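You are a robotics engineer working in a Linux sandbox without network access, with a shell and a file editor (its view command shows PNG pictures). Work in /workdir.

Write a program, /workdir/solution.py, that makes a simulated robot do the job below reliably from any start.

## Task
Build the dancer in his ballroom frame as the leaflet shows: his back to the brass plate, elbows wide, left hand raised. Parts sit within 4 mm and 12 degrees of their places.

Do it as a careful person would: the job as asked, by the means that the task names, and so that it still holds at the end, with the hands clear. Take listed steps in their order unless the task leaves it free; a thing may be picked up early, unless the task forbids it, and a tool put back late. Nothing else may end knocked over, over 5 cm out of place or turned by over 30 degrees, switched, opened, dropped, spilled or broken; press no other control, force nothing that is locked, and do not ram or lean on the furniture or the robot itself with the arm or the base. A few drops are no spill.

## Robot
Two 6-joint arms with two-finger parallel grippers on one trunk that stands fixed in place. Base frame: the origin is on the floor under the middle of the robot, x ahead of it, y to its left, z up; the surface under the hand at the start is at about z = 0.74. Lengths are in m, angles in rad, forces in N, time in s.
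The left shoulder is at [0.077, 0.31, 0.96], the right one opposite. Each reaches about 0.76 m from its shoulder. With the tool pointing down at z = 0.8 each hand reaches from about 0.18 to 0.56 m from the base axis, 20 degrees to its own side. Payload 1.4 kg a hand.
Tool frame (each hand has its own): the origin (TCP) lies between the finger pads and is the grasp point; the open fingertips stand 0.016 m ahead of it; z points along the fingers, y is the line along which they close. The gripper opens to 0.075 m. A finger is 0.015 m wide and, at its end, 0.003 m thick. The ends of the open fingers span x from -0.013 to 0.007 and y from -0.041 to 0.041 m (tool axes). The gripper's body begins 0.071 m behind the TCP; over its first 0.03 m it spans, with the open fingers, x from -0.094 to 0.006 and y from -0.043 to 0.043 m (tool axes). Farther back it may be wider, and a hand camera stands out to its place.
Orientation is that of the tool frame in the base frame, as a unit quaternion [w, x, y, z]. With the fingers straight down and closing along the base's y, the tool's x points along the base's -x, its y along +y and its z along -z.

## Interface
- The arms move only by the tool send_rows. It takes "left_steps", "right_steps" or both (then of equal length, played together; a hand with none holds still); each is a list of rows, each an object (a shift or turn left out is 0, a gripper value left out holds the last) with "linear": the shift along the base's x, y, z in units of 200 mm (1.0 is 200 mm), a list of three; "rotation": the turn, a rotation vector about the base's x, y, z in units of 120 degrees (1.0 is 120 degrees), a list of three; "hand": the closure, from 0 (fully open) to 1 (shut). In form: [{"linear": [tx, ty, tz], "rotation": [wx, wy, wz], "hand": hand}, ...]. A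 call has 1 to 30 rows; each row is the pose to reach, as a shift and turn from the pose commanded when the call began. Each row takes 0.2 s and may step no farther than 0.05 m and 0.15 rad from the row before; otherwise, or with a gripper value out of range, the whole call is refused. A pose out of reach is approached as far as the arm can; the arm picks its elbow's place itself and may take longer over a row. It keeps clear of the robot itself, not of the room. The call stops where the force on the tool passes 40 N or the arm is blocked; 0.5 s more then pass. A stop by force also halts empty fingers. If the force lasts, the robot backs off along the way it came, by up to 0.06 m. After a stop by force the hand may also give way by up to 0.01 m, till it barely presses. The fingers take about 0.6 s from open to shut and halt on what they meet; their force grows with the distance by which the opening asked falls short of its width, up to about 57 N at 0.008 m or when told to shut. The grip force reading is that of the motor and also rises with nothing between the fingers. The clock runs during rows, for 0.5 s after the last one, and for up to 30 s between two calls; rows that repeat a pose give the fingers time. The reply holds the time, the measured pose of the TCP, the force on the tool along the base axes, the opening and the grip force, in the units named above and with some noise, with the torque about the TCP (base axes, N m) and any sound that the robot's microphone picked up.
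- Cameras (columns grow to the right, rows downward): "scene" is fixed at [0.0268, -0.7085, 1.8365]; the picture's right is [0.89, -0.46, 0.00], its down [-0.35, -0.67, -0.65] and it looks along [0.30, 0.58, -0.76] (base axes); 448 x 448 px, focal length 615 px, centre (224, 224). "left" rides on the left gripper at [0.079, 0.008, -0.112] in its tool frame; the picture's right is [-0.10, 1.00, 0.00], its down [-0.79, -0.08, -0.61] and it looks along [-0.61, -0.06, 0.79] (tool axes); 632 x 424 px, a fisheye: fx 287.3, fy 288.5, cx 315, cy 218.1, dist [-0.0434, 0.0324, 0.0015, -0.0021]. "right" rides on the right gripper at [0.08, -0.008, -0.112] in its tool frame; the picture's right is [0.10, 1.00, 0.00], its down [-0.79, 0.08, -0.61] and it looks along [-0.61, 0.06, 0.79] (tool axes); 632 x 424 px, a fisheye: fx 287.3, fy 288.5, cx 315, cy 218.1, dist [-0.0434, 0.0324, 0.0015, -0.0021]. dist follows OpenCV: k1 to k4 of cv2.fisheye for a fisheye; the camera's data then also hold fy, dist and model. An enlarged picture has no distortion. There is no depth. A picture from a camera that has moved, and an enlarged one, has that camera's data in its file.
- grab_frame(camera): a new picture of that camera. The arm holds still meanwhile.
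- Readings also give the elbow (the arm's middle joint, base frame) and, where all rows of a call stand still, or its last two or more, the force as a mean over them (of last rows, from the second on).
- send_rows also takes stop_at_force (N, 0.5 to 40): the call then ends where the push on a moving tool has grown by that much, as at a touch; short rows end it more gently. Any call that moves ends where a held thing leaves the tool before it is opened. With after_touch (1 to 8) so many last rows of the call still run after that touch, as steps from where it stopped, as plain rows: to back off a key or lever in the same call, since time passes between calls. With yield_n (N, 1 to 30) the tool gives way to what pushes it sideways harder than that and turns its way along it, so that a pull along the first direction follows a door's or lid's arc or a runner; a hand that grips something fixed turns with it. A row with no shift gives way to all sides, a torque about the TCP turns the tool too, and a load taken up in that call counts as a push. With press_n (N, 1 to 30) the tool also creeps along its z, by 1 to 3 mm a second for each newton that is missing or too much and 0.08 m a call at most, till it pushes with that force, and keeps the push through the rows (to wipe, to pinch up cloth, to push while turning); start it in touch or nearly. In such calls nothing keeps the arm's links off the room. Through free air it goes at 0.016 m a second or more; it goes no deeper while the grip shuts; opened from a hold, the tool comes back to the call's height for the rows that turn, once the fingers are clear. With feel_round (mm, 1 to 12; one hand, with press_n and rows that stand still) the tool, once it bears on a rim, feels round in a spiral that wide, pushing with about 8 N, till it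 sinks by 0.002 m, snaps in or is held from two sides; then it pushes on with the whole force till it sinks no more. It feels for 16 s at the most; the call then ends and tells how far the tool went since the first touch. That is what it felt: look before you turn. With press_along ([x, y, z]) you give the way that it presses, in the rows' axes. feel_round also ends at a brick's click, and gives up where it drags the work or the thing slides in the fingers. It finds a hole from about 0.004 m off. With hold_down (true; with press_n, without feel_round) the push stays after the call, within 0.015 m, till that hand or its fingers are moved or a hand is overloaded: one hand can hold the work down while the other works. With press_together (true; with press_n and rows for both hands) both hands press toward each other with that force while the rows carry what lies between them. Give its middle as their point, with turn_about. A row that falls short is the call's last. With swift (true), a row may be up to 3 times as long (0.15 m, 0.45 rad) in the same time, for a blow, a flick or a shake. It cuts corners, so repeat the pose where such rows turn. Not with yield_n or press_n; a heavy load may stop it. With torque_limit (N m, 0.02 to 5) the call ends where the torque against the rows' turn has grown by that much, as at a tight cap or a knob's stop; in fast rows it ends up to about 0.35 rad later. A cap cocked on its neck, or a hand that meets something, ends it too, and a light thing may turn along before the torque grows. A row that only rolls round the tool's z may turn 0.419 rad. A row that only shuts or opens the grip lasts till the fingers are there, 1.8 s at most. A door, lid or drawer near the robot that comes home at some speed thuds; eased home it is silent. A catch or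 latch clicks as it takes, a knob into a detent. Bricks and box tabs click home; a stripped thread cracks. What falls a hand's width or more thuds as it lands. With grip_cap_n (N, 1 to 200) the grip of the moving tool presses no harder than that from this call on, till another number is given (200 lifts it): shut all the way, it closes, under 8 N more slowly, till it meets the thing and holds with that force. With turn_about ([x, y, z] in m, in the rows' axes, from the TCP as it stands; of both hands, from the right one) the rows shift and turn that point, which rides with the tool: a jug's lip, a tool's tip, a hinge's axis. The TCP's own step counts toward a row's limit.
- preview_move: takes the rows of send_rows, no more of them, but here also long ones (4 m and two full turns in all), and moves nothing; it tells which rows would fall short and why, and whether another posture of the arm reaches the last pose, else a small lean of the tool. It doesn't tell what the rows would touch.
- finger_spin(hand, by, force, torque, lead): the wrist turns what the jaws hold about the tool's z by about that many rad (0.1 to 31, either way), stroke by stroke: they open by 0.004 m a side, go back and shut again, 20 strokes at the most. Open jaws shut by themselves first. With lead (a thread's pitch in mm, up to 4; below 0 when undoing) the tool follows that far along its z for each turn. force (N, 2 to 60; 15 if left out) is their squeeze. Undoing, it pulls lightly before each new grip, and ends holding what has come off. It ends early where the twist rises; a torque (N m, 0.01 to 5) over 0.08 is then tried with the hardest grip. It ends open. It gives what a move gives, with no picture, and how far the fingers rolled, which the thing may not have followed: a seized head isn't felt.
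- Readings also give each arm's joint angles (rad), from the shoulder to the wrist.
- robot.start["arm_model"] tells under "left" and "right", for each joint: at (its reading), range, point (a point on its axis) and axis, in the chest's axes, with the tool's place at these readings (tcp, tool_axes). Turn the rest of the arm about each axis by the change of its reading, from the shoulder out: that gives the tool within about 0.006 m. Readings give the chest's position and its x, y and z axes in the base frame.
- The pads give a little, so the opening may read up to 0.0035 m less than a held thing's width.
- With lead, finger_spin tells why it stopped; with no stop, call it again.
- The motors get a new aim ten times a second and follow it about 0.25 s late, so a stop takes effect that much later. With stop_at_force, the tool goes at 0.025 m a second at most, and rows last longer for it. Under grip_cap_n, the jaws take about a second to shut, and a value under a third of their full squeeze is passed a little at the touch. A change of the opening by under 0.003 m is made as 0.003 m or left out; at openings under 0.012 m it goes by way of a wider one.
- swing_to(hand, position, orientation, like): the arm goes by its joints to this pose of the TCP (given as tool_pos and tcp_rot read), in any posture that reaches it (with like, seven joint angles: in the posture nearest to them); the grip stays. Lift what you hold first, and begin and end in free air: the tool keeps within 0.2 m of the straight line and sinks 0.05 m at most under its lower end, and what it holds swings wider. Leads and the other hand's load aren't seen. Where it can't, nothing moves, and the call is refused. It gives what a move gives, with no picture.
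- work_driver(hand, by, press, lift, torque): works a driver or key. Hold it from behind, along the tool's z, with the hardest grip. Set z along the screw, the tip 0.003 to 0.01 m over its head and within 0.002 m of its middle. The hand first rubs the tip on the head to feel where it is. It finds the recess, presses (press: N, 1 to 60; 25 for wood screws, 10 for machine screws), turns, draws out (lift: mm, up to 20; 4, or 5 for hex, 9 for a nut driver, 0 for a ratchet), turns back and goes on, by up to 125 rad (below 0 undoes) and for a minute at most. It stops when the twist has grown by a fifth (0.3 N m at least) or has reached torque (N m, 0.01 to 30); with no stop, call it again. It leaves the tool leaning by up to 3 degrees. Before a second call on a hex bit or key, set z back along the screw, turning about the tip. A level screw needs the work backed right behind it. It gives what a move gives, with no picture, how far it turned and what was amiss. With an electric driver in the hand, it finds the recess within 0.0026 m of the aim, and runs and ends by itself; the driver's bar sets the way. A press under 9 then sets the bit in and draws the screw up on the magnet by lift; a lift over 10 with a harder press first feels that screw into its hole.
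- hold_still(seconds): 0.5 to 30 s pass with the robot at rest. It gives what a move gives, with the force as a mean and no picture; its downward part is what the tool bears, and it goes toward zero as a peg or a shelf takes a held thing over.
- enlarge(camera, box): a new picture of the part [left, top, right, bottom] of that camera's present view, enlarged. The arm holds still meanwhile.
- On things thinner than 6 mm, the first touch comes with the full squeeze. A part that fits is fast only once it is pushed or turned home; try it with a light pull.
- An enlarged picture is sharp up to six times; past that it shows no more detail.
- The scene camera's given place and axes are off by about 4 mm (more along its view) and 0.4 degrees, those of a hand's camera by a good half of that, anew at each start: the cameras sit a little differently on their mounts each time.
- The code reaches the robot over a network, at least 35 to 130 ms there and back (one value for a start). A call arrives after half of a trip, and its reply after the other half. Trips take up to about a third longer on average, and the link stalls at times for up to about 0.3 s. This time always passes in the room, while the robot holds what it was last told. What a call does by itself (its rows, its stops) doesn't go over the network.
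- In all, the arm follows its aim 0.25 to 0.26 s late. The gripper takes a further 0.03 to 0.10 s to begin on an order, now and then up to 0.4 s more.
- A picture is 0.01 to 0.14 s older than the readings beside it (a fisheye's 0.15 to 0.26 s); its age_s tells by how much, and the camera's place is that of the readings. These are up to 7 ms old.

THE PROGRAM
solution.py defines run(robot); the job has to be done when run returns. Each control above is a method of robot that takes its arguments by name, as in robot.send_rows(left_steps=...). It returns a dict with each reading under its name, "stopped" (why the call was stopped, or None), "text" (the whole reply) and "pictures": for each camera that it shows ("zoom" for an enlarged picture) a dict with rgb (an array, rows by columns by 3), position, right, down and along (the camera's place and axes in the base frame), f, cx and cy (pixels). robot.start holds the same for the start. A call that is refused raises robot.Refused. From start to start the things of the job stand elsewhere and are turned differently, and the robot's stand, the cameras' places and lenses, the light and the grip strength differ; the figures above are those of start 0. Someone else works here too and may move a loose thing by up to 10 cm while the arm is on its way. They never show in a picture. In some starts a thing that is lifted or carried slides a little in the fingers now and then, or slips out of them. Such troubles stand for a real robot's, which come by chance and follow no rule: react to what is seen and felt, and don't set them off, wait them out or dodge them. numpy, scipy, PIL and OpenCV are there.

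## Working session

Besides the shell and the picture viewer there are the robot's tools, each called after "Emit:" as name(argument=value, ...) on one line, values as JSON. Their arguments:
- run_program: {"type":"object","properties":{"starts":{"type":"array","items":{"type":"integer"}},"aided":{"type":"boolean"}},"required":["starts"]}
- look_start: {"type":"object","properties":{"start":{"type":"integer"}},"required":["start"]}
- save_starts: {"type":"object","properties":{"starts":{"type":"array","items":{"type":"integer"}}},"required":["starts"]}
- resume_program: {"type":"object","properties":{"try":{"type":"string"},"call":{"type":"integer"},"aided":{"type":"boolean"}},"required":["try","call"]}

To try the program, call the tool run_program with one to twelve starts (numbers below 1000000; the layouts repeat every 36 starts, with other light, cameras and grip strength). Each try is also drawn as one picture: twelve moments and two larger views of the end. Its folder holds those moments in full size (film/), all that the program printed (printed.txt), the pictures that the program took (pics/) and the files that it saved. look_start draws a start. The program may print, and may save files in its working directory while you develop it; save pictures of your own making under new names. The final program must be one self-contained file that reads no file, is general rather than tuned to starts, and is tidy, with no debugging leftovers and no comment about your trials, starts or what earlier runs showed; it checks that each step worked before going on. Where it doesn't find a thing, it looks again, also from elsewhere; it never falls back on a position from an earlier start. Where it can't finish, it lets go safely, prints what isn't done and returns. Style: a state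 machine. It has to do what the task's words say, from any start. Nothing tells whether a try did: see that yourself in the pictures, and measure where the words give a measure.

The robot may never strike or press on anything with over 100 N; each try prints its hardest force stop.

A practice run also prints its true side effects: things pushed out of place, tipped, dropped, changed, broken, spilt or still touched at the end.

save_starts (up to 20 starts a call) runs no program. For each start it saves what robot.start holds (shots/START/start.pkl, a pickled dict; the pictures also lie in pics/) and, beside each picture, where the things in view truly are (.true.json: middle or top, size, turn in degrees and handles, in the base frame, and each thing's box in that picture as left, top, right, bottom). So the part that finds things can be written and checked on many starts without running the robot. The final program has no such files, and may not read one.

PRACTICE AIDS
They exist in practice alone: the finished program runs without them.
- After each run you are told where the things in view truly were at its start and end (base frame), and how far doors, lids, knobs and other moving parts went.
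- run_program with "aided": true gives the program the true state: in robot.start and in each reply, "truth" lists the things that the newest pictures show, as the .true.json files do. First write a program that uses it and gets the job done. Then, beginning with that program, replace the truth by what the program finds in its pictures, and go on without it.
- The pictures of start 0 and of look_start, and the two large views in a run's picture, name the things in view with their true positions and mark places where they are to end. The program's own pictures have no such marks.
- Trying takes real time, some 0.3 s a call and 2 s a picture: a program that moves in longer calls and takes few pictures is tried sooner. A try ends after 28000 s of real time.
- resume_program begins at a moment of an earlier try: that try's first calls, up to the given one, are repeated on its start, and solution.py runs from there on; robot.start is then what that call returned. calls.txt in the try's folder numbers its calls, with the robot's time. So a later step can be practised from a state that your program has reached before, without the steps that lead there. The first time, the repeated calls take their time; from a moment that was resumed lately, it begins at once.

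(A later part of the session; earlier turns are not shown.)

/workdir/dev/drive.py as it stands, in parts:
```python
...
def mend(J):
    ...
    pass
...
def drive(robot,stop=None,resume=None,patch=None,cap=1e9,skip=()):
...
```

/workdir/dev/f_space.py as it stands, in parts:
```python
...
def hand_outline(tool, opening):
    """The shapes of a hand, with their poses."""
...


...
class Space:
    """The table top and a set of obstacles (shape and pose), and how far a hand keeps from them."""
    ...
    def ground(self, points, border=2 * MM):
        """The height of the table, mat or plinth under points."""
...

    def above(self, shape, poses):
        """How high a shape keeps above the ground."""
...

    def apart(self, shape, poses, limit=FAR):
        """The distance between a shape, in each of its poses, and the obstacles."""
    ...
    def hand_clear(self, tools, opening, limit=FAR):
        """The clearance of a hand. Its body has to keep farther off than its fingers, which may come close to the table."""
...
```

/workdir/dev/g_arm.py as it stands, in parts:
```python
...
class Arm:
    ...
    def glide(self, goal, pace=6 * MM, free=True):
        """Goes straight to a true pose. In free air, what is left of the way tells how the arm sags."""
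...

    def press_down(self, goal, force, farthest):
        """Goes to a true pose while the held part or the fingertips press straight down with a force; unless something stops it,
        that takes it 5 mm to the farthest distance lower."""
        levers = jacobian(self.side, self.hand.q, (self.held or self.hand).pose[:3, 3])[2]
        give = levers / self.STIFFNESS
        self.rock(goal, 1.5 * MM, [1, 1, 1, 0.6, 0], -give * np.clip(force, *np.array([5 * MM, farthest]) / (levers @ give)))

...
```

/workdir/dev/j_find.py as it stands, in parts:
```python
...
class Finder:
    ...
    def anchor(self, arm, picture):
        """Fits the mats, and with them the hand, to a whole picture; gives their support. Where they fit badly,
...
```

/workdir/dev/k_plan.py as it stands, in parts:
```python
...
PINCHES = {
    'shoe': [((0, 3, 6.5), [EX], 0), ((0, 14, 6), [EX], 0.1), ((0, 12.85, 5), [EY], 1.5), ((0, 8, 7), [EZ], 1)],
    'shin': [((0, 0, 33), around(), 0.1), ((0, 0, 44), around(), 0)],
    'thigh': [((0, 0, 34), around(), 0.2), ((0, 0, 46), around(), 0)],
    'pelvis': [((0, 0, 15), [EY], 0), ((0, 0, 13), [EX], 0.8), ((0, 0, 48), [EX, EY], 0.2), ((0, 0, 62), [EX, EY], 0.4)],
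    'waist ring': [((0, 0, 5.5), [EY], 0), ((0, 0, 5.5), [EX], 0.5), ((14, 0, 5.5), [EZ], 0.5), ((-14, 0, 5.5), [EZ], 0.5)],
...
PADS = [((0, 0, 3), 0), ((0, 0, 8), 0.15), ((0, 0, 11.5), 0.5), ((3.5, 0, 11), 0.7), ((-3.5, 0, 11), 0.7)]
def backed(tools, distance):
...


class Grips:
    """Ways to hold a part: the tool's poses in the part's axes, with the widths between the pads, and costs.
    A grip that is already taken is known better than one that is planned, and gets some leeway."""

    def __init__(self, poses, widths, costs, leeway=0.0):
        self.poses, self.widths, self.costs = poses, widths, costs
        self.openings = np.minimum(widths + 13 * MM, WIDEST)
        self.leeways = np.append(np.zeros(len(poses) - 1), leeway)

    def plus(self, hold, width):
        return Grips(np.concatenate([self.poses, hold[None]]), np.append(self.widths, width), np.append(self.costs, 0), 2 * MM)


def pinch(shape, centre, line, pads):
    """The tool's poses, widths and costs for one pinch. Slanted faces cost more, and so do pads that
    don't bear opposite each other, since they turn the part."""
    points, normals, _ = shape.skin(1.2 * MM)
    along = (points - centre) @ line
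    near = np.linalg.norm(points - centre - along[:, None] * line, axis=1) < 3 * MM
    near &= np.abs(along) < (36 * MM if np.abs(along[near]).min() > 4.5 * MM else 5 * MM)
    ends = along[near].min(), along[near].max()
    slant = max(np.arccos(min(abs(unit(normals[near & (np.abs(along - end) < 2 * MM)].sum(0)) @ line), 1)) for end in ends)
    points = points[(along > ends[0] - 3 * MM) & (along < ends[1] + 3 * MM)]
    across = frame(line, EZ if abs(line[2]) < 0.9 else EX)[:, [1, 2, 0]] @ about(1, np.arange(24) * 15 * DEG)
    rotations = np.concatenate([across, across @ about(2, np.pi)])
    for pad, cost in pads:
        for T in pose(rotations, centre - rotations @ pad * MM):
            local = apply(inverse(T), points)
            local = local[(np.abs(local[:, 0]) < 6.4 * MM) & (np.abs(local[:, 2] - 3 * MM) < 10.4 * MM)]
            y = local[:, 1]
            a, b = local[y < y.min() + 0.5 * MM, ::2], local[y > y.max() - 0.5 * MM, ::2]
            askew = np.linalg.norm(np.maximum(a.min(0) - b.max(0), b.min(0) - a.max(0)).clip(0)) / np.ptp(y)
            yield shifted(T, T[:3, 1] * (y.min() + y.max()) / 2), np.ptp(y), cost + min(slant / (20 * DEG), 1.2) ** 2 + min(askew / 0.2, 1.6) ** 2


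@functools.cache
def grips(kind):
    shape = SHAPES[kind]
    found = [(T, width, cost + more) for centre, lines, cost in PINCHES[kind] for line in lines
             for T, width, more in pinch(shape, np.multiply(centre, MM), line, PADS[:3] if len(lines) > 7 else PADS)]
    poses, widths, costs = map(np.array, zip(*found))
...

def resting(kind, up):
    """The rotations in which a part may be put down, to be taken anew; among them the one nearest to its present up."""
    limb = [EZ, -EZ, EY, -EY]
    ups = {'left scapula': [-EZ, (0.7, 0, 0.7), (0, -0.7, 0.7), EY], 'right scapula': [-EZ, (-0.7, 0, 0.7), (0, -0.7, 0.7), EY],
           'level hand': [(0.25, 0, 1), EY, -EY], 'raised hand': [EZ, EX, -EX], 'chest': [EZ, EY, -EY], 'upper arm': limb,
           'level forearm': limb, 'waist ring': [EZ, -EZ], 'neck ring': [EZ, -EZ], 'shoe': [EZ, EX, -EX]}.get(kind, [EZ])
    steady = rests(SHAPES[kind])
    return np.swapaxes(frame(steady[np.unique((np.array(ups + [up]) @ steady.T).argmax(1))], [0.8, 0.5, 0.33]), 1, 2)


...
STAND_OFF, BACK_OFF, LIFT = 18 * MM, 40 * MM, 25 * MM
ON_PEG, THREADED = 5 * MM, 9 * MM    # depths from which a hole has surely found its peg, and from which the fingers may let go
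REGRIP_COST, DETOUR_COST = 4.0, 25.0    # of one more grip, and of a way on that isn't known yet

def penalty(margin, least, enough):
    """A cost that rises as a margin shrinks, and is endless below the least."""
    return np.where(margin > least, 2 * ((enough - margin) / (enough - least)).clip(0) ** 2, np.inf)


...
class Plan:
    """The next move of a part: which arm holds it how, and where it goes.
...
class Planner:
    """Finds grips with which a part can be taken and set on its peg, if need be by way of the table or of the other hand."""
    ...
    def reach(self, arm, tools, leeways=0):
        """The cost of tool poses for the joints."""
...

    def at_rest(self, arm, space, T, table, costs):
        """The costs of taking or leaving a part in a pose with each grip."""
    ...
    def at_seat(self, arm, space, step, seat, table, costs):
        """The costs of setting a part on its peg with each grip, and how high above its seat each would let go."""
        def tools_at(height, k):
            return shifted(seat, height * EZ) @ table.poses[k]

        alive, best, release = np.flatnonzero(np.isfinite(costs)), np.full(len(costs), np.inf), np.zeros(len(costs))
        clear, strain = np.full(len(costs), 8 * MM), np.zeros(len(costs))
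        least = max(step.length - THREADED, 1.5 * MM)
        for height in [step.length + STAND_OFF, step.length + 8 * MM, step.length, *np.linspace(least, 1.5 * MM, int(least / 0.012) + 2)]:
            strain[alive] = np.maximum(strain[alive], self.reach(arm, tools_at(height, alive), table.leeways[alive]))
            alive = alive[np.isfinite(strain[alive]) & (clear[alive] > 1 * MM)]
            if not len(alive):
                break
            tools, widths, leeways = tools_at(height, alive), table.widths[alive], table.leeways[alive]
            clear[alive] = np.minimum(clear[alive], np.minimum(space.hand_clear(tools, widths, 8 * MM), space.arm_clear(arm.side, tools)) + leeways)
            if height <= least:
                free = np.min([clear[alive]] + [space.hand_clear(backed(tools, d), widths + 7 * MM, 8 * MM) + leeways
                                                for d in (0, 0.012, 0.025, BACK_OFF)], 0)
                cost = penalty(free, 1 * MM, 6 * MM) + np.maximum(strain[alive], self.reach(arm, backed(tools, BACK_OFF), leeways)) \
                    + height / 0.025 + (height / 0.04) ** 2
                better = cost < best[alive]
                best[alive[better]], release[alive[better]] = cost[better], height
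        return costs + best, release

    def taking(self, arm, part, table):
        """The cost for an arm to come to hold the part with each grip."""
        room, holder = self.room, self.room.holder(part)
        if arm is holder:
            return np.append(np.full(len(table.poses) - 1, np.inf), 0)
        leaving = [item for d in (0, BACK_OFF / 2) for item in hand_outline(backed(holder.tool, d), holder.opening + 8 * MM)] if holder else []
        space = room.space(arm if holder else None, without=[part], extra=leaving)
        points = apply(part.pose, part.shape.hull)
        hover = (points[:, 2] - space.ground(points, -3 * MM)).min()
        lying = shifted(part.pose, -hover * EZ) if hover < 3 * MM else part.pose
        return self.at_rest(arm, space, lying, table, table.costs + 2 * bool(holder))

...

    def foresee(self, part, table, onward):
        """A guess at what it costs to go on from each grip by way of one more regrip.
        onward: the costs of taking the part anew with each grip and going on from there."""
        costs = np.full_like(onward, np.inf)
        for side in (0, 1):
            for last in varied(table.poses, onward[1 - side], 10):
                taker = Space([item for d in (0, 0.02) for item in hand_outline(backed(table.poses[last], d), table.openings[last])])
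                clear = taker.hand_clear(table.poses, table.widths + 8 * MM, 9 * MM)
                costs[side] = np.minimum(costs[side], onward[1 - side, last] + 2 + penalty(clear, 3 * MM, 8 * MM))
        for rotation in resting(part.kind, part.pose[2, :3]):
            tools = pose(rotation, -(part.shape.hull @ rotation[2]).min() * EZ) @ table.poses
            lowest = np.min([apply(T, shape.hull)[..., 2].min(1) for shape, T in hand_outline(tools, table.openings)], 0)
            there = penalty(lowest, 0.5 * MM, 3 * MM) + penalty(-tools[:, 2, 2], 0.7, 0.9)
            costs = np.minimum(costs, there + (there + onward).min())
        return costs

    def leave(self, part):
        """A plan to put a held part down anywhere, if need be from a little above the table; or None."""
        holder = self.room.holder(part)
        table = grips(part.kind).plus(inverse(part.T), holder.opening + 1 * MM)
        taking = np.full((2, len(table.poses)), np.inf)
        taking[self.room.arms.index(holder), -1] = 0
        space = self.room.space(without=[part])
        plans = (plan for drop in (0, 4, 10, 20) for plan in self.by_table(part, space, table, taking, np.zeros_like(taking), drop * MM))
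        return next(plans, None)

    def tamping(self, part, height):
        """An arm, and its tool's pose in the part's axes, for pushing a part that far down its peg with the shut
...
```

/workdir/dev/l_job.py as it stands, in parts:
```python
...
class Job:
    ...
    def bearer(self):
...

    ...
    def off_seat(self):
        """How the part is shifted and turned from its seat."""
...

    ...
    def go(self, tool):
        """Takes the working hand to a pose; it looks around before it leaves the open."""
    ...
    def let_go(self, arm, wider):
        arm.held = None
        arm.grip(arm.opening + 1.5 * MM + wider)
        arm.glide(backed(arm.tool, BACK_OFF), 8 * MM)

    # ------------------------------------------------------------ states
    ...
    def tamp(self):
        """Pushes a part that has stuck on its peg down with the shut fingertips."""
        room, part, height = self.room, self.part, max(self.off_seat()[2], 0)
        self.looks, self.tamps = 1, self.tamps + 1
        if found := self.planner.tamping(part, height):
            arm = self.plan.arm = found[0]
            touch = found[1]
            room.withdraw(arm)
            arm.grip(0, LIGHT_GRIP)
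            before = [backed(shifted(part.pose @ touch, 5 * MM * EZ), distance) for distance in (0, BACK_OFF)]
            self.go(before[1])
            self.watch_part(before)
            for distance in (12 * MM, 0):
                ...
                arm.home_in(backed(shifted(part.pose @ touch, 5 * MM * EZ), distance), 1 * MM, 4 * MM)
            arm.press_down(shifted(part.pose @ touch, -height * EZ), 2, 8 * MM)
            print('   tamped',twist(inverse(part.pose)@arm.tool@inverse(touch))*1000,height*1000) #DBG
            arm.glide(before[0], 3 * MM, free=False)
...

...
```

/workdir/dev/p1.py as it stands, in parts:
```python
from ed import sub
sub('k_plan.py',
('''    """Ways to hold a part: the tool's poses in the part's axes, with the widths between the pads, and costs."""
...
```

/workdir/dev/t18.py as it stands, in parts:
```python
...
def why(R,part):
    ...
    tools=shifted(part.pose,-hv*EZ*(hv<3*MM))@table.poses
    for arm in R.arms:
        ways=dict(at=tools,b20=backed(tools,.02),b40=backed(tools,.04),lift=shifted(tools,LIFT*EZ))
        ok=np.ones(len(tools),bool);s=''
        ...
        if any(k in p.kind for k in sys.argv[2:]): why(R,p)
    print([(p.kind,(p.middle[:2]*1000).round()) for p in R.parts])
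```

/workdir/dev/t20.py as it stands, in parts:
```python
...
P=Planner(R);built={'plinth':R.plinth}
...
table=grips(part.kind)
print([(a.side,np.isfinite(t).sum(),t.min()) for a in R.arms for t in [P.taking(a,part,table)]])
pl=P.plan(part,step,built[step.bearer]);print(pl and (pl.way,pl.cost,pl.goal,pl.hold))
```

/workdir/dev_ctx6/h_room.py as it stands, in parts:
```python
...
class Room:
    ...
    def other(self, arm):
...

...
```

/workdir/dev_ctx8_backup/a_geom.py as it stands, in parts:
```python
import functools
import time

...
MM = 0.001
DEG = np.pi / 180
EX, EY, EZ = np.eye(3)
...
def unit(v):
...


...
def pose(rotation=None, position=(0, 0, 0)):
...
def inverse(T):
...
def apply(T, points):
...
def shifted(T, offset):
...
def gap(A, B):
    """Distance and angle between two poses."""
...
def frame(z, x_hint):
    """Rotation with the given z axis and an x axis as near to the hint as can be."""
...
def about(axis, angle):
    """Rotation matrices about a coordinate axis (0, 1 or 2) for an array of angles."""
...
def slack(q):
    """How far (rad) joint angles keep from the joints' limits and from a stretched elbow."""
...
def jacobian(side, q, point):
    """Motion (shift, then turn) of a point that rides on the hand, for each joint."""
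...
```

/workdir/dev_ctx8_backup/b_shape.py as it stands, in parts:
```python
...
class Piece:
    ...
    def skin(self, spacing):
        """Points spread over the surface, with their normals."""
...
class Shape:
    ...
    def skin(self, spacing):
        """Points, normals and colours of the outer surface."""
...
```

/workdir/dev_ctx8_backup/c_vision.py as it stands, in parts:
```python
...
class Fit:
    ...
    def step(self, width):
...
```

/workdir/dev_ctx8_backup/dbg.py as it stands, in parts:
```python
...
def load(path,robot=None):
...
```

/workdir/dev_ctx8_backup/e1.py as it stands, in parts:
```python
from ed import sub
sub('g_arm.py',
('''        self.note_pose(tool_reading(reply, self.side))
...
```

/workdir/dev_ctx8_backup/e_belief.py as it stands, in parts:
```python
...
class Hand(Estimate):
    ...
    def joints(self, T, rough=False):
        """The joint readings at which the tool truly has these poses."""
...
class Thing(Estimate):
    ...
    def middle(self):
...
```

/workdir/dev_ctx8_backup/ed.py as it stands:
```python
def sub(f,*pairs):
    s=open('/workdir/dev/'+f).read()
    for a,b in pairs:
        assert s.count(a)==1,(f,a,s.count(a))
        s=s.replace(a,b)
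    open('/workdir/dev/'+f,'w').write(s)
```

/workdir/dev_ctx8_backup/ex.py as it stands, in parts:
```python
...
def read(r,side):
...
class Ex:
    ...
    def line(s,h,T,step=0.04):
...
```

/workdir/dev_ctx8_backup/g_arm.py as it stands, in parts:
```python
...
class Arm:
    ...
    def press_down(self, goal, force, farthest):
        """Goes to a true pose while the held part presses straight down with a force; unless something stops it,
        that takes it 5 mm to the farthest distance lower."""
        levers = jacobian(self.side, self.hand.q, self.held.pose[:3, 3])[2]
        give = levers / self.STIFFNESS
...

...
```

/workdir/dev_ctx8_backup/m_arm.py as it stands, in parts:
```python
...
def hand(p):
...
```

```bash
cd /workdir; cat > solution.py <<'EOF'
import os
os.environ['OMP_NUM_THREADS']=os.environ['OPENBLAS_NUM_THREADS']='1'
import sys;sys.path.insert(0,'/workdir/dev')
import drive
def run(robot):
    drive.drive(robot,cap=700,skip=('shoe','shin','thigh'),resume=('/workdir/runs/030_start2/ck/0539_verify.pkl',539),stop=lambda J,name:J.setbacks>2 or 'right scapula' in J.built)
EOF
cd dev; python - <<'EOF'
import os
os.environ['OMP_NUM_THREADS']='1'
from l_job import *
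import dbg,drive,time
np.set_printoptions(precision=2,suppress=True,linewidth=200)
J,name=dbg.load('/workdir/runs/030_start2/ck/0539_verify.pkl');drive.mend(J)
print(J.off_seat()*1000,J.looks)
t=time.time();f=J.planner.tamping(J.part,0.008);print(time.time()-t,f[0].side,f[1][:3,3]*1000,f[1][:3,2],f[1][:3,1],apply(f[1],13.4*MM*EZ)*1000)
EOF
sed -n '/^\[528/,$p' ../runs/030_start2/log.txt | cut -c1-170 | head -20
```

```text
[ -0.65  -0.98   3.62 205.22 -22.01 -77.29] 1
4.004654884338379 left [15.14  6.88 17.25] [-0.53 -0.81 -0.26] [ 0.82 -0.57  0.1 ] [ 8.05 -3.96 13.81]
[528 t=873 real=1821 cpu=118 mem=416] VERIFY right scapula 
   examine 2 right scapula 0.47/7 0.74/24 0.60/22 0.66/24 4 best 0.74 moved [ -0.2  -0.9   4.2 206.3  -5.7 -64.4]
   verify True [ -0.5  -1.    3.6 205.2 -21.6 -77.8]
[539 t=895 real=1857 cpu=119 mem=416] VERIFY right scapula 
   examine 2 right scapula 0.32/8 0.81/105 0.81/105 0.81/105 0.27/-0 0.24/-7 7 best 0.81 moved [ -0.1   0.4   4.6  60.6 -21.9  -3.9]
   verify True [ -0.    0.7   4.7  58.5 -22.2  -5.4]
[541 t=895 real=1862 cpu=120 mem=416] PRESS right scapula 
   width 36.3 35.3 miss [-0.9 -0.9 -1.3 11.2  4.6  0.6]
   peg 2 right :0.82 waist :0.55 chest:0.45 left s:0.48 finger:0.80 finger:0.71 off [ -0.1   1.9   4.6  21.5 -14.2   6.7] hold [-0.8 -0.7 -1.   2.  -4.3 39.2]
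[564 t=938 real=1941 cpu=121 mem=416] LOWER right scapula 
   light 36.5 7.4
[568 t=948 real=1962 cpu=121 mem=416] VERIFY right scapula 
   examine 2 right scapula 0.37/10 0.77/37 0.78/38 0.39/2 0.22/-1 0.21/-10 7 best 0.77 moved [  0.1  -0.9   3.7  82.1 -29.  -13.8]
   verify True [ -0.   -0.7   3.9  88.6 -28.9 -23.3]
[571 t=949 real=1966 cpu=122 mem=416] PRESS right scapula 
   width 36.3 35.3 miss [-1.9 -1.4 -1.5 10.4  2.2  4.1]
   peg 2 right :0.83 waist :0.65 chest:0.56 left s:0.44 finger:0.91 finger:0.72 off [ -0.1   1.7   4.1  30.4 -14.7  -0.8] hold [-1.3 -2.2 -1.4  0.3 -6.9 56.3]
[593 t=983 real=2016 cpu=123 mem=416] LOWER right scapula 
[593 t=983 real=2016 cpu=123 mem=416] END
```

Emit:
resume_program(try="runs/030_start2", call=539)

```text
start 2: the program ran to its end; ended at 976 s after 39 calls; force stops 0; side effects: none; picture: runs/031_start2/film.png
truly, at the start (base frame, m): figure plinth middle [0.409, 0.163, 0.822], turned -91.0 degrees; toy shoe middle [0.278, 0.34, 0.752], turned -20.0 degrees; toy shoe middle [0.322, 0.012, 0.755], turned 178.0 degrees; pelvis block middle [0.53, 0.365, 0.785], turned 162.0 degrees; chest block middle [0.558, -0.025, 0.795], turned 99.0 degrees; waist ring middle [0.32, 0.44, 0.753], turned -90.0 degrees; waist ring middle [0.269, -0.147, 0.75], turned -48.0 degrees; left scapula middle [0.423, 0.383, 0.754], turned -93.0 degrees; right scapula middle [0.504, 0.037, 0.759], turned 65.0 degrees; upper arm middle [0.428, 0.314, 0.749], turned -167.0 degrees; upper arm middle [0.388, -0.027, 0.757], turned -90.0 degrees; raised forearm middle [0.397, 0.574, 0.769], turned 14.0 degrees; level forearm middle [0.474, -0.213, 0.749], turned -107.0 degrees; raised hand middle [0.505, 0.43, 0.766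], turned 167.0 degrees; level hand middle [0.373, -0.209, 0.751], turned -99.0 degrees; neck ring middle [0.344, 0.593, 0.745], turned -69.0 degrees
truly, at the end (base frame, m): figure plinth middle [0.409, 0.163, 0.822], turned -91.0 degrees; toy shoe middle [0.278, 0.34, 0.752], turned -20.0 degrees; toy shoe middle [0.322, 0.012, 0.755], turned 178.0 degrees; pelvis block middle [0.402, 0.162, 0.925], turned 89.0 degrees; chest block middle [0.404, 0.162, 0.987], turned 88.0 degrees; waist ring middle [0.402, 0.162, 0.924], turned -92.0 degrees; waist ring middle [0.403, 0.162, 0.935], turned 88.0 degrees; left scapula middle [0.411, 0.139, 0.971], turned 90.0 degrees; right scapula middle [0.413, 0.186, 0.971], turned 90.0 degrees; upper arm middle [0.428, 0.314, 0.749], turned -167.0 degrees; upper arm middle [0.388, -0.027, 0.757], turned -90.0 degrees; raised forearm middle [0.397, 0.574, 0.769], turned 14.0 degrees; raised hand middle [0.505, 0.431, 0.766], turned 167.0 degrees; level hand middle [0.373, -0.209, 0.751], turned -99.0 degrees; neck ring middle [0.344, 0.593, 0.745], turned -69.0 degrees; toy head middle [0.391, -0.139, 0.769], turned 93.0 degrees
```

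```bash
cd /workdir; cat /tmp/a.txt /tmp/b.txt | cut -c1-260; ls runs | tail -2; cut -c1-200 runs/031_start2/log.txt
```

```text
start 3 [0.34 0.18] yaw -12
  left scapula       0s  NONE [(array([0.23, 0.25, 0.74]), array([ 0.71, -0.08,  0.7 ]))]
  level hand         0s  NONE [(array([ 0.18, -0.12,  0.75]), array([-0.16,  0.99,  0.01]))]
  transfers 21 time 115
start 16 [0.45 0.18] yaw -90
  left scapula      46s  [l t30.7 w4 l30>air29.1]>air31.1] [r a31.6 w36 l42>air29.2]>air31.2] [l t31.2 w19 l50>table29.0 up[0. 1. 0.]] [l t29.0 w19 l30>table29.0 up[0. 1. 0.]] [l t29.0 w19 l0>table29.0 up[0. 1. 0.]] [l t29.0 w19 l30>table29.0 up[0. 1. 0.]] LOO
  level forearm     24s  NONE [(array([ 0.31, -0.09,  0.75]), array([ 0.08, -0.87,  0.48]))]
  transfers 27 time 121
start 0 [0.38 0.17] yaw -106
  transfers 25 time 81
start 1 [0.32 0.1 ] yaw -121
  transfers 26 time 107
start 2 [0.4  0.16] yaw -92
  right shoe        22s  [l t11.9 w51 l9>air13.3] [r a9.5 w21 l63>air7.4] [l s5.8 w51 l70>seat1.3 l46 r24]
  transfers 28 time 105
start 4 [0.49 0.17] yaw -151
  left shin         41s  [l s0.2 w21 l45>seat0.1 l46 r2]
  right shin       102s  [r t4.8 w21 l45>table4.1 up[0. 0. 1.]] [r s0.1 w21 l60>seat0.1 l59 r2]
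  left scapula      20s  [l a10.5 w19 l46>air10.6] [r t8.5 w36 l72>table5.6 up[ 0.7 -0.1  0.7]] [l s1.6 w36 l4>seat0.7 l44 r15]
  raised hand       16s  [l t20.2 w13 l0 NONE [(array([0.51, 0.44, 0.79]), array([-0.02,  0.03,  1.  ]))]
  transfers 27 time 223
start 5 [0.37 0.18] yaw 84
  right shoe         0s  NONE [(array([0.31, 0.33, 0.76]), array([0.36, 0.25, 0.9 ]))]
  transfers 24 time 111
start 7 [0.46 0.08] yaw -81
  level forearm     35s  [r a10.2 w19 l16>air9.7] [l t7.6 w18 l45>table5.5 up[ 0. -1.  0.]] [r s1.5 w18 l30>seat0.1 l89 r2]
  transfers 26 time 137
start 8 [0.36 0.22] yaw -5
  right upper arm    0s  NONE [(array([0.37, 0.32, 0.75]), array([ 0.  , -0.01,  1.  ]))]
  level hand        39s  [r a7.9 w19 l30>air6.6]>air8.6]>air10.6]>air12.6]>air14.6] [l a15.5 w10 l69 [r a9.0 w19 l62>air6.6]>air8.6]>air10.6] [l t9.2 w10 l32>table6.6 up[1.  0.2 0. ]] [l s2.6 w18 l36 LOOP
  transfers 27 time 108
start 9 [0.41 0.08] yaw 152
  right shoe         0s  NONE [(array([ 0.28, -0.08,  0.75]), array([-0.6 ,  0.06,  0.8 ]))]
  transfers 26 time 94
start 10 [0.36 0.07] yaw 47
  transfers 25 time 85
start 14 [0.47 0.13] yaw 2
  right scapula      6s  [r a11.0 w19 l30>air11.1] [l t9.4 w4 l63>table5.8 up[-0.7 -0.1  0.7]] [l s1.8 w36 l4>seat0.7 l45 r15]
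  transfers 29 time 83
start 15 [0.39 0.16] yaw 32
  right scapula     24s  [l a10.5 w19 l45>air10.7] [r t10.0 w36 l76>table6.4 up[-0.7 -0.1  0.7]] [r s2.4 w36 l15>seat0.9 l59 r15]
  transfers 30 time 152
start 17 [0.36 0.14] yaw 50
  right scapula     16s  [r a11.0 w19 l31>air10.9] [l t10.5 w36 l67>table6.6 up[-0.7 -0.1  0.7]] [r s2.0 w36 l4>seat1.2 l44 r8]
  transfers 30 time 142
030_start9
031_start2
[539 t=0 real=0 cpu=1 mem=93] VERIFY right scapula 
   anchor right 0.53 0.54 [-0.  0.]
   examine 2 right scapula 0.36/15 0.79/63 0.78/61 0.80/63 0.26/-11 0.23/-56 23 best 0.79 moved [  0.2   0.3   4.9  64.9 -36.    6. ]
   verify True [  0.4   1.    5.1  55.6 -43.    6. ]
[547 t=907 real=29 cpu=4 mem=269] TAMP right scapula 
   anchor left 0.00 0.00 [0. 0.]
   tamped [  1.6   2.1 -12.8  26.3 -26.8  -1.6] 5.116311236796456
[570 t=962 real=119 cpu=8 mem=291] VERIFY right scapula 
   anchor right 0.40 0.42 [ 3.1 -6.3]
   examine 2 right scapula 0.76/108 0.74/107 0.74/105 0.25/-0 0.18/-24 0.14/-58 23 best 0.76 moved [ 0.1 -1.2 -0.1 27.7 -0.3 11.9]
   verify True [ 0.2  0.5 -0.1 11.8 -2.9 11.2]
   seated [ 0.3  0.4  0.1  7.3 -1.7 11.8] on plinth [  -30.6    -6.5   242.5    -1.    -38.3 -3134.1]
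[578 t=975 real=146 cpu=10 mem=317] CHOOSE right scapula 
[578 t=975 real=146 cpu=10 mem=317] END
```

```bash
cd /workdir/dev; python - <<'EOF'
from ed import sub
sub('l_job.py',("arm.press_down(shifted(part.pose @ touch, -height * EZ), 2, 8 * MM)","arm.glide(shifted(part.pose @ touch, -(height + self.tamps * 2 * MM) * EZ), 1.5 * MM, free=False)"))
sub('g_arm.py',('''while the held part or the fingertips press straight down with a force''','''while the held part presses straight down with a force'''),
('jacobian(self.side, self.hand.q, (self.held or self.hand).pose[:3, 3])[2]','jacobian(self.side, self.hand.q, self.held.pose[:3, 3])[2]'))
sub('t18.py',("    print([(p.kind,(p.middle[:2]*1000).round()) for p in R.parts])\n",""),
("    for arm in R.arms:\n","    print('   near',[(t.kind,round(d*1000)) for t in R.things if t is not part and t.kind!='mat' for d in [Space([(t.shape,t.pose)]).apart(part.shape,part.pose[None],0.04)[0]] if d<0.04])\n    for arm in R.arms:\n"))
EOF
(python t18.py 3 "left scapula" "level hand"; python t18.py 16 "level forearm"; python t18.py 5 shoe; python t18.py 8 "upper arm";  python t18.py 9 shoe) 2>&1 | cut -c1-330
```

```text
left scapula [230.   245.11 744.71] up [ 0.71 -0.08  0.7 ]
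hover -1.1836905935859177
   near [('beam', 34), ('plinth', 10)]
   left  reach-at 175 reach-b20 155 reach-b40 137 reach-lift 137 ground 23 | at hand 2 (8.0) arm 0 (-1.0) both(-2.9)
   right  reach-at 43 reach-b20 37 reach-b40 34 reach-lift 34 ground 0
level hand [ 176.09 -121.02  746.54] up [-0.16  0.99  0.01]
hover -0.584689498287716
   near [('stands', 19), ('beam', 32), ('waist ring', 24)]
   left  reach-at 234 reach-b20 223 reach-b40 195 reach-lift 195 ground 0
   right  reach-at 351 reach-b20 286 reach-b40 211 reach-lift 210 ground 0
level forearm [309.19 -94.46 752.5 ] up [ 0.08 -0.87  0.48]
hover 2.621239044681367
   near [('stands', 34), ('level hand', 30)]
   left  reach-at 260 reach-b20 235 reach-b40 218 reach-lift 218 ground 1 | at hand 1 (2.5) arm 1 (119.7) both(2.5) | b20 hand 1 (8.0) arm 1 (117.5) both(8.0) | b40 hand 1 (8.0) arm 1 (103.7) both(8.0) | lift hand 1 (8.0) arm 1 (113.8) both(8.0)
   right  reach-at 236 reach-b20 226 reach-b40 210 reach-lift 210 ground 1 | at hand 1 (2.3) arm 1 (74.1) both(2.3) | b20 hand 1 (8.0) arm 1 (72.0) both(8.0) | b40 hand 1 (8.0) arm 1 (72.2) both(8.0) | lift hand 1 (8.0) arm 1 (78.8) both(8.0)
shoe [311.61 332.39 755.4 ] up [0.36 0.25 0.9 ]
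hover 1.2585167241475625
   near [('plinth', 36)]
   left  reach-at 208 reach-b20 193 reach-b40 178 reach-lift 178 ground 14 | at hand 9 (7.6) arm 5 (44.3) both(-0.7)
   right  reach-at 23 reach-b20 20 reach-b40 20 reach-lift 20 ground 0
shoe [320.16  -7.19 755.65] up [-0.  0.  1.]
hover 0.6031988520349696
   near [('stands', 31), ('upper arm', 30), ('waist ring', 25)]
   left  reach-at 131 reach-b20 124 reach-b40 123 reach-lift 122 ground 25 | at hand 14 (3.8) arm 25 (150.5) both(3.8) | b20 hand 14 (8.0) arm 14 (152.6) both(8.0) | b40 hand 14 (8.0) arm 14 (159.3) both(8.0) | lift hand 14 (8.0) arm 14 (157.3) both(8.0)
   right  reach-at 137 reach-b20 131 reach-b40 127 reach-lift 127 ground 25 | at hand 14 (3.8) arm 24 (151.5) both(3.8) | b20 hand 14 (8.0) arm 14 (145.0) both(8.0) | b40 hand 14 (8.0) arm 14 (152.3) both(8.0) | lift hand 14 (8.0) arm 14 (149.8) both(8.0)
upper arm [385.28  -0.04 758.29] up [ 0. -0.  1.]
hover 1.3896134247282088
   near [('stands', 31), ('right scapula', 29), ('shoe', 29)]
   left  reach-at 276 reach-b20 275 reach-b40 264 reach-lift 264 ground 67 | at hand 58 (6.4) arm 67 (157.7) both(6.4) | b20 hand 51 (8.0) arm 58 (164.3) both(8.0) | b40 hand 50 (8.0) arm 51 (179.1) both(8.0) | lift hand 50 (8.0) arm 50 (170.2) both(8.0)
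   right  reach-at 421 reach-b20 403 reach-b40 385 reach-lift 385 ground 107 | at hand 92 (6.8) arm 98 (159.4) both(6.8) | b20 hand 84 (8.0) arm 84 (166.7) both(8.0) | b40 hand 84 (8.0) arm 84 (181.7) both(8.0) | lift hand 84 (8.0) arm 84 (172.9) both(8.0)
upper arm [370.41 319.15 751.33] up [ 0.   -0.01  1.  ]
hover 2.215903819578924
   near [('plinth', 29), ('left scapula', 35)]
   left  reach-at 255 reach-b20 238 reach-b40 231 reach-lift 231 ground 1 | at hand 1 (2.2) arm 1 (93.4) both(2.2) | b20 hand 1 (8.0) arm 1 (96.2) both(8.0) | b40 hand 1 (8.0) arm 1 (92.2) both(8.0) | lift hand 1 (8.0) arm 1 (97.1) both(8.0)
   right  reach-at 99 reach-b20 99 reach-b40 99 reach-lift 99 ground 0
shoe [282.3  -82.98 752.04] up [-0.6   0.06  0.8 ]
hover -0.05709187994940024
   near [('stands', 33)]
   left  reach-at 147 reach-b20 141 reach-b40 140 reach-lift 140 ground 17 | at hand 0 (1.2) arm 14 (145.2) both(1.2)
   right  reach-at 192 reach-b20 176 reach-b40 154 reach-lift 154 ground 9 | at hand 0 (0.8) arm 9 (114.4) both(0.8)
shoe [339.89 282.39 755.74] up [-0.01  0.01  1.  ]
hover 0.5750854776367387
   near [('left scapula', 34)]
   left  reach-at 176 reach-b20 167 reach-b40 162 reach-lift 162 ground 27 | at hand 18 (3.1) arm 27 (103.7) both(3.1) | b20 hand 18 (8.0) arm 18 (96.6) both(8.0) | b40 hand 17 (8.0) arm 18 (96.4) both(8.0) | lift hand 17 (8.0) arm 17 (95.6) both(8.0)
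   right  reach-at 106 reach-b20 106 reach-b40 93 reach-lift 93 ground 1 | at hand 1 (2.8) arm 1 (154.3) both(2.8) | b20 hand 1 (6.5) arm 1 (168.3) both(6.5) | b40 hand 0 (-3.3) arm 1 (182.3) both(-3.3)
```

```bash
cd /workdir/dev; (python t19.py 16 "left scapula" > /tmp/a.txt 2>&1 & python t19.py 4 "raised hand" > /tmp/b.txt 2>&1; wait); cat /tmp/a.txt /tmp/b.txt | cut -c1-170; grep -n "def slack" -B2 -A8 a_geom.py; grep -n "LIMITS\|RANGE" a_geom.py
```

```text
left scapula [0.44 0.21 0.98] x axis [ 0. -1.  0.] 737
left ok 0 inf reach 54 clear 111 both 33
   238 [-2. -8.  6.] z [ 0.71  0.   -0.71] y [ 0. -1.  0.] clear 2.4 slack 0.19 0.09 cost 0.1 inf
   286 [-6. -8. 10.] z [ 0.71  0.   -0.71] y [ 0. -1.  0.] clear 5.5 slack 0.17 0.07 cost 0.3 inf
   239 [-1. -8.  6.] z [ 0.5   0.   -0.87] y [ 0. -1.  0.] clear 2.9 slack 0.17 0.06 cost 0.1 inf
   237 [-3. -8.  5.] z [ 0.87  0.   -0.5 ] y [ 0. -1.  0.] clear 2.5 slack 0.15 0.06 cost 0.1 inf
   382 [-10.  -8.   9.] z [ 0.71  0.   -0.71] y [ 0. -1.  0.] clear 7.4 slack 0.16 0.05 cost 0.8 inf
   430 [-5. -8. 14.] z [ 0.71  0.   -0.71] y [ 0. -1.  0.] clear 5.1 slack 0.15 0.05 cost 0.8 inf
right ok 0 inf reach 60 clear 111 both 4
   390 [10. -8. 10.] z [-0.97  0.   -0.26] y [ 0. -1. -0.] clear 0.1 slack 0.35 0.30 cost 0.8 inf
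   696 [ 27. -24.   7.] z [-0.87  0.   -0.5 ] y [ 0. -1. -0.] clear -1.1 slack 0.22 0.15 cost 1.3 inf
   732 [ 28. -24.   3.] z [-0.87  0.   -0.5 ] y [ 0. -1. -0.] clear -1.1 slack 0.23 0.16 cost 1.5 inf
   437 [11. -8.  6.] z [-0.87  0.   -0.5 ] y [ 0. -1. -0.] clear -1.2 slack 0.09 -0.03 cost 0.8 inf
   716 [ 27. -24.   7.] z [-0.97  0.   -0.26] y [ 0. -1. -0.] clear -1.2 slack 0.43 0.39 cost 1.5 inf
   246 [ 3. -8.  5.] z [-0.97  0.   -0.26] y [ 0. -1. -0.] clear -1.5 slack 0.34 0.29 cost 0.1 inf
raised hand [0.58 0.21 1.05] x axis [ 0.97  0.24 -0.  ] 1391
left ok 20 0.8539996570559014 reach 79 clear 952 both 76
   1060 [-5. 10. 10.] z [ 0.5  -0.87  0.  ] y [0.87 0.5  0.  ] clear 5.4 slack 0.68 0.68 cost 1.0 0.9
   843 [-3. 11. 10.] z [ 0.26 -0.97  0.  ] y [0.97 0.26 0.  ] clear 5.4 slack 0.36 0.36 cost 0.9 0.9
   844 [-2.  9. 13.] z [ 0.25 -0.93 -0.26] y [0.97 0.26 0.  ] clear 4.2 slack 0.44 0.38 cost 0.9 0.9
   1061 [-5.  8. 13.] z [ 0.48 -0.84 -0.26] y [0.87 0.5  0.  ] clear 4.2 slack 0.57 0.53 cost 1.0 0.9
   939 [-1.  3.  7.] z [ 0.5  -0.87  0.  ] y [0.87 0.5  0.  ] clear 4.0 slack 0.69 0.68 cost 0.3 1.7
   699 [-1.  3.  7.] z [ 0.26 -0.97  0.  ] y [0.97 0.26 0.  ] clear 3.9 slack 0.38 0.38 cost 0.2 1.7
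right ok 1 2.688231399495879 reach 6 clear 952 both 5
   208 [-5. -8.  1.] z [0.48 0.84 0.26] y [-0.87  0.5  -0.  ] clear 2.8 slack 0.16 0.13 cost 1.1 inf
   165 [ -6. -10.   5.] z [0.43 0.75 0.5 ] y [-0.87  0.5  -0.  ] clear 4.0 slack 0.11 0.10 cost 1.1 2.7
   120 [-5. -9.  1.] z [0.43 0.75 0.5 ] y [-0.87  0.5  -0.  ] clear 3.0 slack 0.10 0.09 cost 0.9 inf
   209 [-4. -7. -2.] z [0.43 0.75 0.5 ] y [-0.87  0.5  -0.  ] clear 1.7 slack 0.09 0.08 cost 1.1 inf
   76 [-3. -6.  3.] z [0.43 0.75 0.5 ] y [-0.87  0.5  -0.  ] clear 3.1 slack 0.08 0.07 cost 0.5 inf
   164 [ -5. -10.  10.] z [ 0.5   0.87 -0.  ] y [-0.87  0.5  -0.  ] clear 5.5 slack 0.03 -0.13 cost 3.6 inf
152-
153-
154:def slack(q):
155-    """How far (rad) joint angles keep from the joints' limits and from a stretched elbow."""
156-    stretch = (q[..., 2] + np.arctan2(0.245, 0.06) - 0.3) / 2
157-    return np.minimum(np.minimum(q - JOINT_LOW, JOINT_HIGH - q).min(-1), stretch)
158-
159-
160-def jacobian(side, q, point):
161-    """Motion (shift, then turn) of a point that rides on the hand, for each joint."""
162-    frames = links(side, q)
```

```bash
cd /workdir/dev; python - <<'EOF'
from ed import sub
s=open('k_plan.py').read()
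def between(a,b):
    i=s.index(a);return s[i:s.index(b,i)]
sub('k_plan.py',
(between('class Grips:','def resting'),'''class Grips:
    """Ways to hold a part: the tool's poses in the part's axes, the widths between the pads, costs, and how far the
    fingers open. A grip that is already taken is known better than one that is planned, and gets some leeway."""

    def __init__(self, shape, found):
        columns = [np.array(column) for column in zip(*found)]
        alone, (poses, widths, _, _) = Space([(shape, np.eye(4))]), columns
        clear = np.min([alone.hand_clear(backed(poses, d), widths + 5 * MM, 3 * MM) for d in (0, 0.01, 0.02)], 0)
        self.poses, self.widths, self.costs, play = (column[(clear > 0.5 * MM) & (widths < WIDEST - 5 * MM)] for column in columns)
        self.openings, self.leeways = np.minimum(self.widths + play, WIDEST), np.zeros(len(self.poses))

    def plus(self, **more):
        joined = copy.copy(self)
        for name, values in more.items():
            setattr(joined, name, np.concatenate([getattr(self, name), values]))
        return joined

    def and_taken(self, arm):
        """These grips, and last the one in which an arm holds the part."""
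        width = arm.opening + 1 * MM
        return self.plus(poses=[inverse(arm.held.T)], widths=[width], costs=[0], openings=[min(width + 13 * MM, WIDEST)], leeways=[2 * MM])


def bite(points, T):
    """Closes the pads of a tool on the points of a part. Gives the tool's pose, the width, which points each pad
    meets, and how far the two places are from lying opposite each other."""
    local = apply(inverse(T), points)
    k = np.flatnonzero((np.abs(local[:, 0]) < 6.4 * MM) & (np.abs(local[:, 2] - 3 * MM) < 10.4 * MM))
    if len(k) < 10:
        return T, 0, (k, k), np.inf
    y = local[k, 1]
    met = k[y < y.min() + 0.5 * MM], k[y > y.max() - 0.5 * MM]
    a, b = (local[side, ::2] for side in met)
    askew = np.linalg.norm(np.maximum(a.min(0) - b.max(0), b.min(0) - a.max(0)).clip(0)) / (np.ptp(y) + 1e-6)
    return shifted(T, T[:3, 1] * (y.min() + y.max()) / 2), np.ptp(y), met, askew


def slant(normals, line):
    return np.arccos(min(abs(unit(normals.sum(0)) @ line), 1))


def pinch(shape, centre, line, cost, pads):
    """The grips of one pinch. Slanted faces cost more, and so do pads that don't bear opposite each other, since they turn the part."""
    points, normals, _ = shape.skin(1.2 * MM)
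    along = (points - centre) @ line
    near = np.linalg.norm(points - centre - along[:, None] * line, axis=1) < 3 * MM
    near &= np.abs(along) < (36 * MM if np.abs(along[near]).min() > 4.5 * MM else 5 * MM)
    ends = along[near].min(), along[near].max()
    cost += min(max(slant(normals[near & (np.abs(along - end) < 2 * MM)], line) for end in ends) / (20 * DEG), 1.2) ** 2
    points = points[(along > ends[0] - 3 * MM) & (along < ends[1] + 3 * MM)]
    across = frame(line, EZ if abs(line[2]) < 0.9 else EX)[:, [1, 2, 0]] @ about(1, np.arange(24) * 15 * DEG)
    rotations = np.concatenate([across, across @ about(2, np.pi)])
    for pad, more in pads:
        for T in pose(rotations, centre - rotations @ pad * MM):
            T, width, _, askew = bite(points, T)
            yield T, width, cost + more + min(askew / 0.2, 1.6) ** 2, 13 * MM


@functools.cache
def grips(kind):
    return Grips(SHAPES[kind], [grip for centre, lines, cost in PINCHES[kind] for line in lines for grip in
                                pinch(SHAPES[kind], np.multiply(centre, MM), line, cost, PADS[:3] if len(lines) > 7 else PADS)])


def improvise(shape, T, space, random, count=2500):
    """Grips made up for a part that lies awkwardly: from above, no deeper than the ground lets them, and opened less."""
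    points, normals, _ = shape.skin(1.2 * MM)
    lines = unit((normals[random.integers(len(points), size=count)] @ T[:3, :3].T + 0.15 * random.normal(size=(count, 3))) * [1, 1, 0.5])
    rotations = frame(lines, -EZ)[..., [1, 2, 0]] @ about(1, random.uniform(-60, 60, count) * DEG)
    rotations = np.where(random.random((count, 1, 1)) < 0.5, rotations, rotations @ about(2, np.pi))
    pads = random.uniform((-4, 0, 2), (4, 0, 12), (count, 3, ))[..., None] * MM
    for tool in pose(rotations, apply(T, points[random.integers(len(points), size=count)]) - (rotations @ pads)[..., 0]):
        hold, width, _, _ = bite(points, inverse(T) @ tool)
        low = min(space.above(SOLID_FINGERS[side], T @ hold @ jaw(side, width + play)) for side in (1, -1) for play in (0, 8 * MM))
        hold, width, met, askew = bite(points, inverse(T) @ shifted(T @ hold, max(1.2 * MM - low, 0) * EZ))
        if askew < 0.25 and (angle := max(slant(normals[side], hold[:3, 1]) for side in met)) < 32 * DEG:
            rim = min(np.ptp(apply(inverse(hold), points[side])[:, 0]) for side in met)
            yield hold, width, 2 + (angle / (20 * DEG)) ** 2 + (askew / 0.2) ** 2 + (1 - rim / (5 * MM)).clip(0), 8 * MM


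'''),
('''    """A cost that rises as a margin shrinks, and is endless below the least."""
    return np.where(margin > least, 2 * ((enough - margin) / (enough - least)).clip(0) ** 2, np.inf)
''','''    """A cost that rises as a margin shrinks. Below the least it is that of a last resort, and soon endless."""
    return np.where(margin > least / 4, 2 * ((enough - margin) / (enough - least)).clip(0) ** 2 + LAST_RESORT * (margin < least), np.inf)
'''),
('REGRIP_COST, DETOUR_COST = 4.0, 25.0    # of one more grip, and of a way on that isn\'t known yet','REGRIP_COST, LAST_RESORT, DETOUR_COST = 4.0, 10.0, 40.0    # of one more grip, of too small a margin, and of a way on that isn\'t known yet'),
("alive = alive[np.isfinite(strain[alive]) & (clear[alive] > 1 * MM)]","alive = alive[np.isfinite(strain[alive]) & (clear[alive] > 0)]"),
("np.maximum(strain[alive], self.reach(arm, backed(tools, BACK_OFF), leeways))","np.maximum(strain[alive], self.reach(arm, backed(tools, BACK_OFF / 2), leeways))"),
("penalty(-tools[:, 2, 2], 0.7, 0.9)","penalty(-0.6 - tools[:, 2, 2], 0.1, 0.3)"),
(between('    def taking(self','    def foresee'),'''    def taking(self, part, table):
        """The costs for each arm to come to hold the part with each grip."""
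        room, holder = self.room, self.room.holder(part)
        if holder is None:
            space = room.space(without=[part])
            return np.array([self.at_rest(arm, space, self.lying(part, space), table, table.costs) for arm in room.arms])
        leaving = [item for d in (0, BACK_OFF / 2) for item in hand_outline(backed(holder.tool, d), holder.opening + 8 * MM)]
        space = room.space(holder.other, without=[part], extra=leaving)
        return np.array([np.where(table.leeways, 0, np.inf) if arm is holder else
                         self.at_rest(arm, space, part.pose, table, np.where(table.leeways, np.inf, table.costs + 2)) for arm in room.arms])

    def lying(self, part, space):
        """The pose of a loose part, set on the ground if it seems to be just above or below it."""
        points = apply(part.pose, part.shape.hull)
        hover = (points[:, 2] - space.ground(points, -3 * MM)).min()
        return shifted(part.pose, -hover * EZ) if hover < 3 * MM else part.pose

    def plan(self, part, step, bearer, avoid=()):
        """The cheapest plan for a part, or None. avoid: arms and grips that were tried before."""
        room, holder = self.room, self.room.holder(part)
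        space, table = room.space(without=[part]), grips(part.kind).and_taken(holder) if holder else grips(part.kind)
        taking = self.taking(part, table)
        if not holder and ((taking < 3).sum() < 12 or len(avoid) > 3):
            if found := list(improvise(part.shape, self.lying(part, space), space, room.random)):
                table = table.plus(**vars(Grips(part.shape, found)))
                taking = self.taking(part, table)
        if not np.isfinite(taking.min()):
            return None
        dislike = np.zeros_like(taking)
        for arm, hold in avoid:
            shift, angle = gap(table.poses, hold)
            dislike[room.arms.index(arm)] += 2 * ((shift < 12 * MM) & (angle < 25 * DEG))
        if holder:
            dislike[room.arms.index(holder), -1] = max(dislike[room.arms.index(holder), -1] - 2, 0)

        def direct(wanted):
            """The best plan without a regrip, and the costs of seating the part with each of the wanted grips."""
            found = np.array([[self.at_seat(arm, space, step, bearer.pose @ seat, table, costs) for seat in step.seats]
                              for arm, costs in zip(room.arms, np.where(wanted, 0, np.inf))])
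            total = (taking + dislike)[:, None] + found[:, :, 0]
            side, seat, grip = np.unravel_index(total.argmin(), total.shape)
            return Plan(total.min(), part, room.arms[side], table, grip, 'seat', step.seats[seat], found[side, seat, 1, grip]), found[:, :, 0].min(1)

        plans = [direct(taking < taking.min() + REGRIP_COST)[0]]
        if plans[0].cost > taking.min() + REGRIP_COST + 1:
            plans[0], holding = direct(np.ones_like(taking, bool))
            anew = dislike + table.costs + np.where(table.leeways, np.inf, REGRIP_COST)
            for regrips in (1, 2, 3):
                plans += [plan for way in (self.by_air, self.by_table) for plan in way(part, space, table, taking + dislike, holding + anew)]
                if regrips == 3 or min(plan.cost for plan in plans) < taking.min() + (regrips + 2) * REGRIP_COST:
                    break
                holding = np.minimum(holding, self.foresee(part, table, holding + anew)).clip(max=DETOUR_COST if regrips > 1 else np.inf)
        best = min(plans, key=lambda plan: plan.cost)
        return best if np.isfinite(best.cost) else None

'''),
("table = grips(part.kind).plus(inverse(part.T), holder.opening + 1 * MM)","table = grips(part.kind).and_taken(holder)"),
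)
sub('a_geom.py',('import functools\n','import copy\nimport functools\n'))
sub('l_job.py',('''        arm.glide(backed(arm.tool, BACK_OFF), 8 * MM)
''','''        ways = backed(arm.tool[None], np.linspace(BACK_OFF, BACK_OFF / 2, 5)[:, None])
        arm.glide(ways[np.append(slack(arm.hand.joints(ways[:-1])) > 0.02, True).argmax()], 8 * MM)
'''))
sub('t20.py',("print([(a.side,np.isfinite(t).sum(),t.min()) for a in R.arms for t in [P.taking(a,part,table)]])","print([(np.isfinite(t).sum(),t.min()) for t in P.taking(part,table)])"))
EOF
head -22 a_geom.py; grep -n "^def frame" -A8 a_geom.py; grep -n "^def shifted" -A6 a_geom.py
cat > t24.py <<'EOF'
from t5 import *
R=room(int(sys.argv[1]));R.arms[0].other,R.arms[1].other=R.arms[::-1];P=Planner(R)
for part in R.parts:
    if any(k in part.kind for k in sys.argv[2:]):
        space=R.space(without=[part]);t=time.time();found=list(improvise(part.shape,P.lying(part,space),space,R.random));t=time.time()-t
        G=Grips(part.shape,found);tk=P.taking(part,G);t0=P.taking(part,grips(part.kind))
        print(sys.argv[1],part.kind,'%.1fs'%t,len(found),len(G.poses),'static',(t0<3).sum(1),t0.min(1),'improvised',(tk<8).sum(1),tk.min(1))
        s,k=np.unravel_index(tk.argmin(),tk.shape);print('     ',(G.poses[k,:3,3]*1000).round(),'z',G.poses[k,:3,2],'y',G.poses[k,:3,1],'w%.1f cost %.1f'%(G.widths[k]*1000,G.costs[k]))
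EOF
(python t24.py 3 "left scapula" "level hand"; python t24.py 16 "level forearm"; python t24.py 5 shoe; python t24.py 8 "upper arm";  python t24.py 9 shoe) 2>&1 | cut -c1-230
```

```text
import copy
import functools
import time

import cv2
import numpy as np
from scipy import ndimage
from scipy.linalg import block_diag
from scipy.sparse import csr_matrix
from scipy.sparse.csgraph import dijkstra
from scipy.spatial import ConvexHull, cKDTree
from scipy.spatial.transform import Rotation

cv2.setNumThreads(1)
MM = 0.001
DEG = np.pi / 180
EX, EY, EZ = np.eye(3)


# ---------------------------------------------------------------- poses (4 x 4 matrices)

def unit(v):
89:def frame(z, x_hint):
90-    """Rotation with the given z axis and an x axis as near to the hint as can be."""
91-    z = unit(z)
92-    y = unit(cross(z, x_hint))
93-    return np.stack([cross(y, z), y, np.broadcast_to(z, y.shape)], -1)
94-
95-
96-def about(axis, angle):
97-    """Rotation matrices about a coordinate axis (0, 1 or 2) for an array of angles."""
66:def shifted(T, offset):
67-    out = T.copy()
68-    out[..., :3, 3] += offset
69-    return out
70-
71-
72-def gap(A, B):
3 left scapula 0.7s 1033 933 static [0 0] [inf inf] improvised [3 0] [ 3.47 17.24]
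      [ 5.  5. 14.] z [-0.44  0.21 -0.87] y [ 0.9   0.09 -0.43] w21.0 cost 2.4
3 level hand 0.7s 560 474 static [0 0] [inf inf] improvised [0 0] [  inf 17.25]
      [17. 17.  0.] z [-0.08 -0.99  0.07] y [-1.    0.07 -0.05] w48.0 cost 4.4
16 level forearm 0.8s 995 831 static [1 1] [1.93 2.05] improvised [60 95] [3.34 2.23]
      [  1. -18.   6.] z [ 0.06  0.98 -0.17] y [0.03 0.17 0.99] w9.6 cost 2.2
5 shoe 0.7s 835 767 static [0 0] [13.63   inf] improvised [95  1] [2.51 5.39]
      [ 2. 11. 19.] z [-0.18 -0.15 -0.97] y [ 0.98  0.05 -0.19] w21.6 cost 2.3
5 shoe 0.7s 942 853 static [14 14] [1.49 1.49] improvised [76 80] [2.54 2.54]
      [-0. -0. 23.] z [ 0.06  0.01 -1.  ] y [-0.99 -0.08 -0.06] w19.7 cost 2.5
8 upper arm 0.8s 1001 768 static [34 62] [0.74 0.74] improvised [ 75 131] [2.55 2.24]
      [21. -1. 24.] z [ 0.23  0.08 -0.97] y [ 0.05 -1.   -0.07] w21.3 cost 2.2
8 upper arm 0.7s 856 652 static [1 0] [2.04  inf] improvised [54  0] [2.54  inf]
      [63.  0. 26.] z [-0.19 -0.04 -0.98] y [ 0.06  1.   -0.05] w6.3 cost 2.5
9 shoe 0.7s 876 822 static [0 0] [14.28 14.28] improvised [102 130] [2.6  2.14]
      [-5. 24. 16.] z [ 0.31 -0.65 -0.69] y [0.93 0.07 0.35] w21.9 cost 2.1
9 shoe 0.7s 939 828 static [15  0] [1.82  inf] improvised [150  12] [2.46 2.92]
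      [ 0. 22. 21.] z [-0.01 -0.08 -1.  ] y [ 1.   -0.06 -0.  ] w20.7 cost 2.2
```

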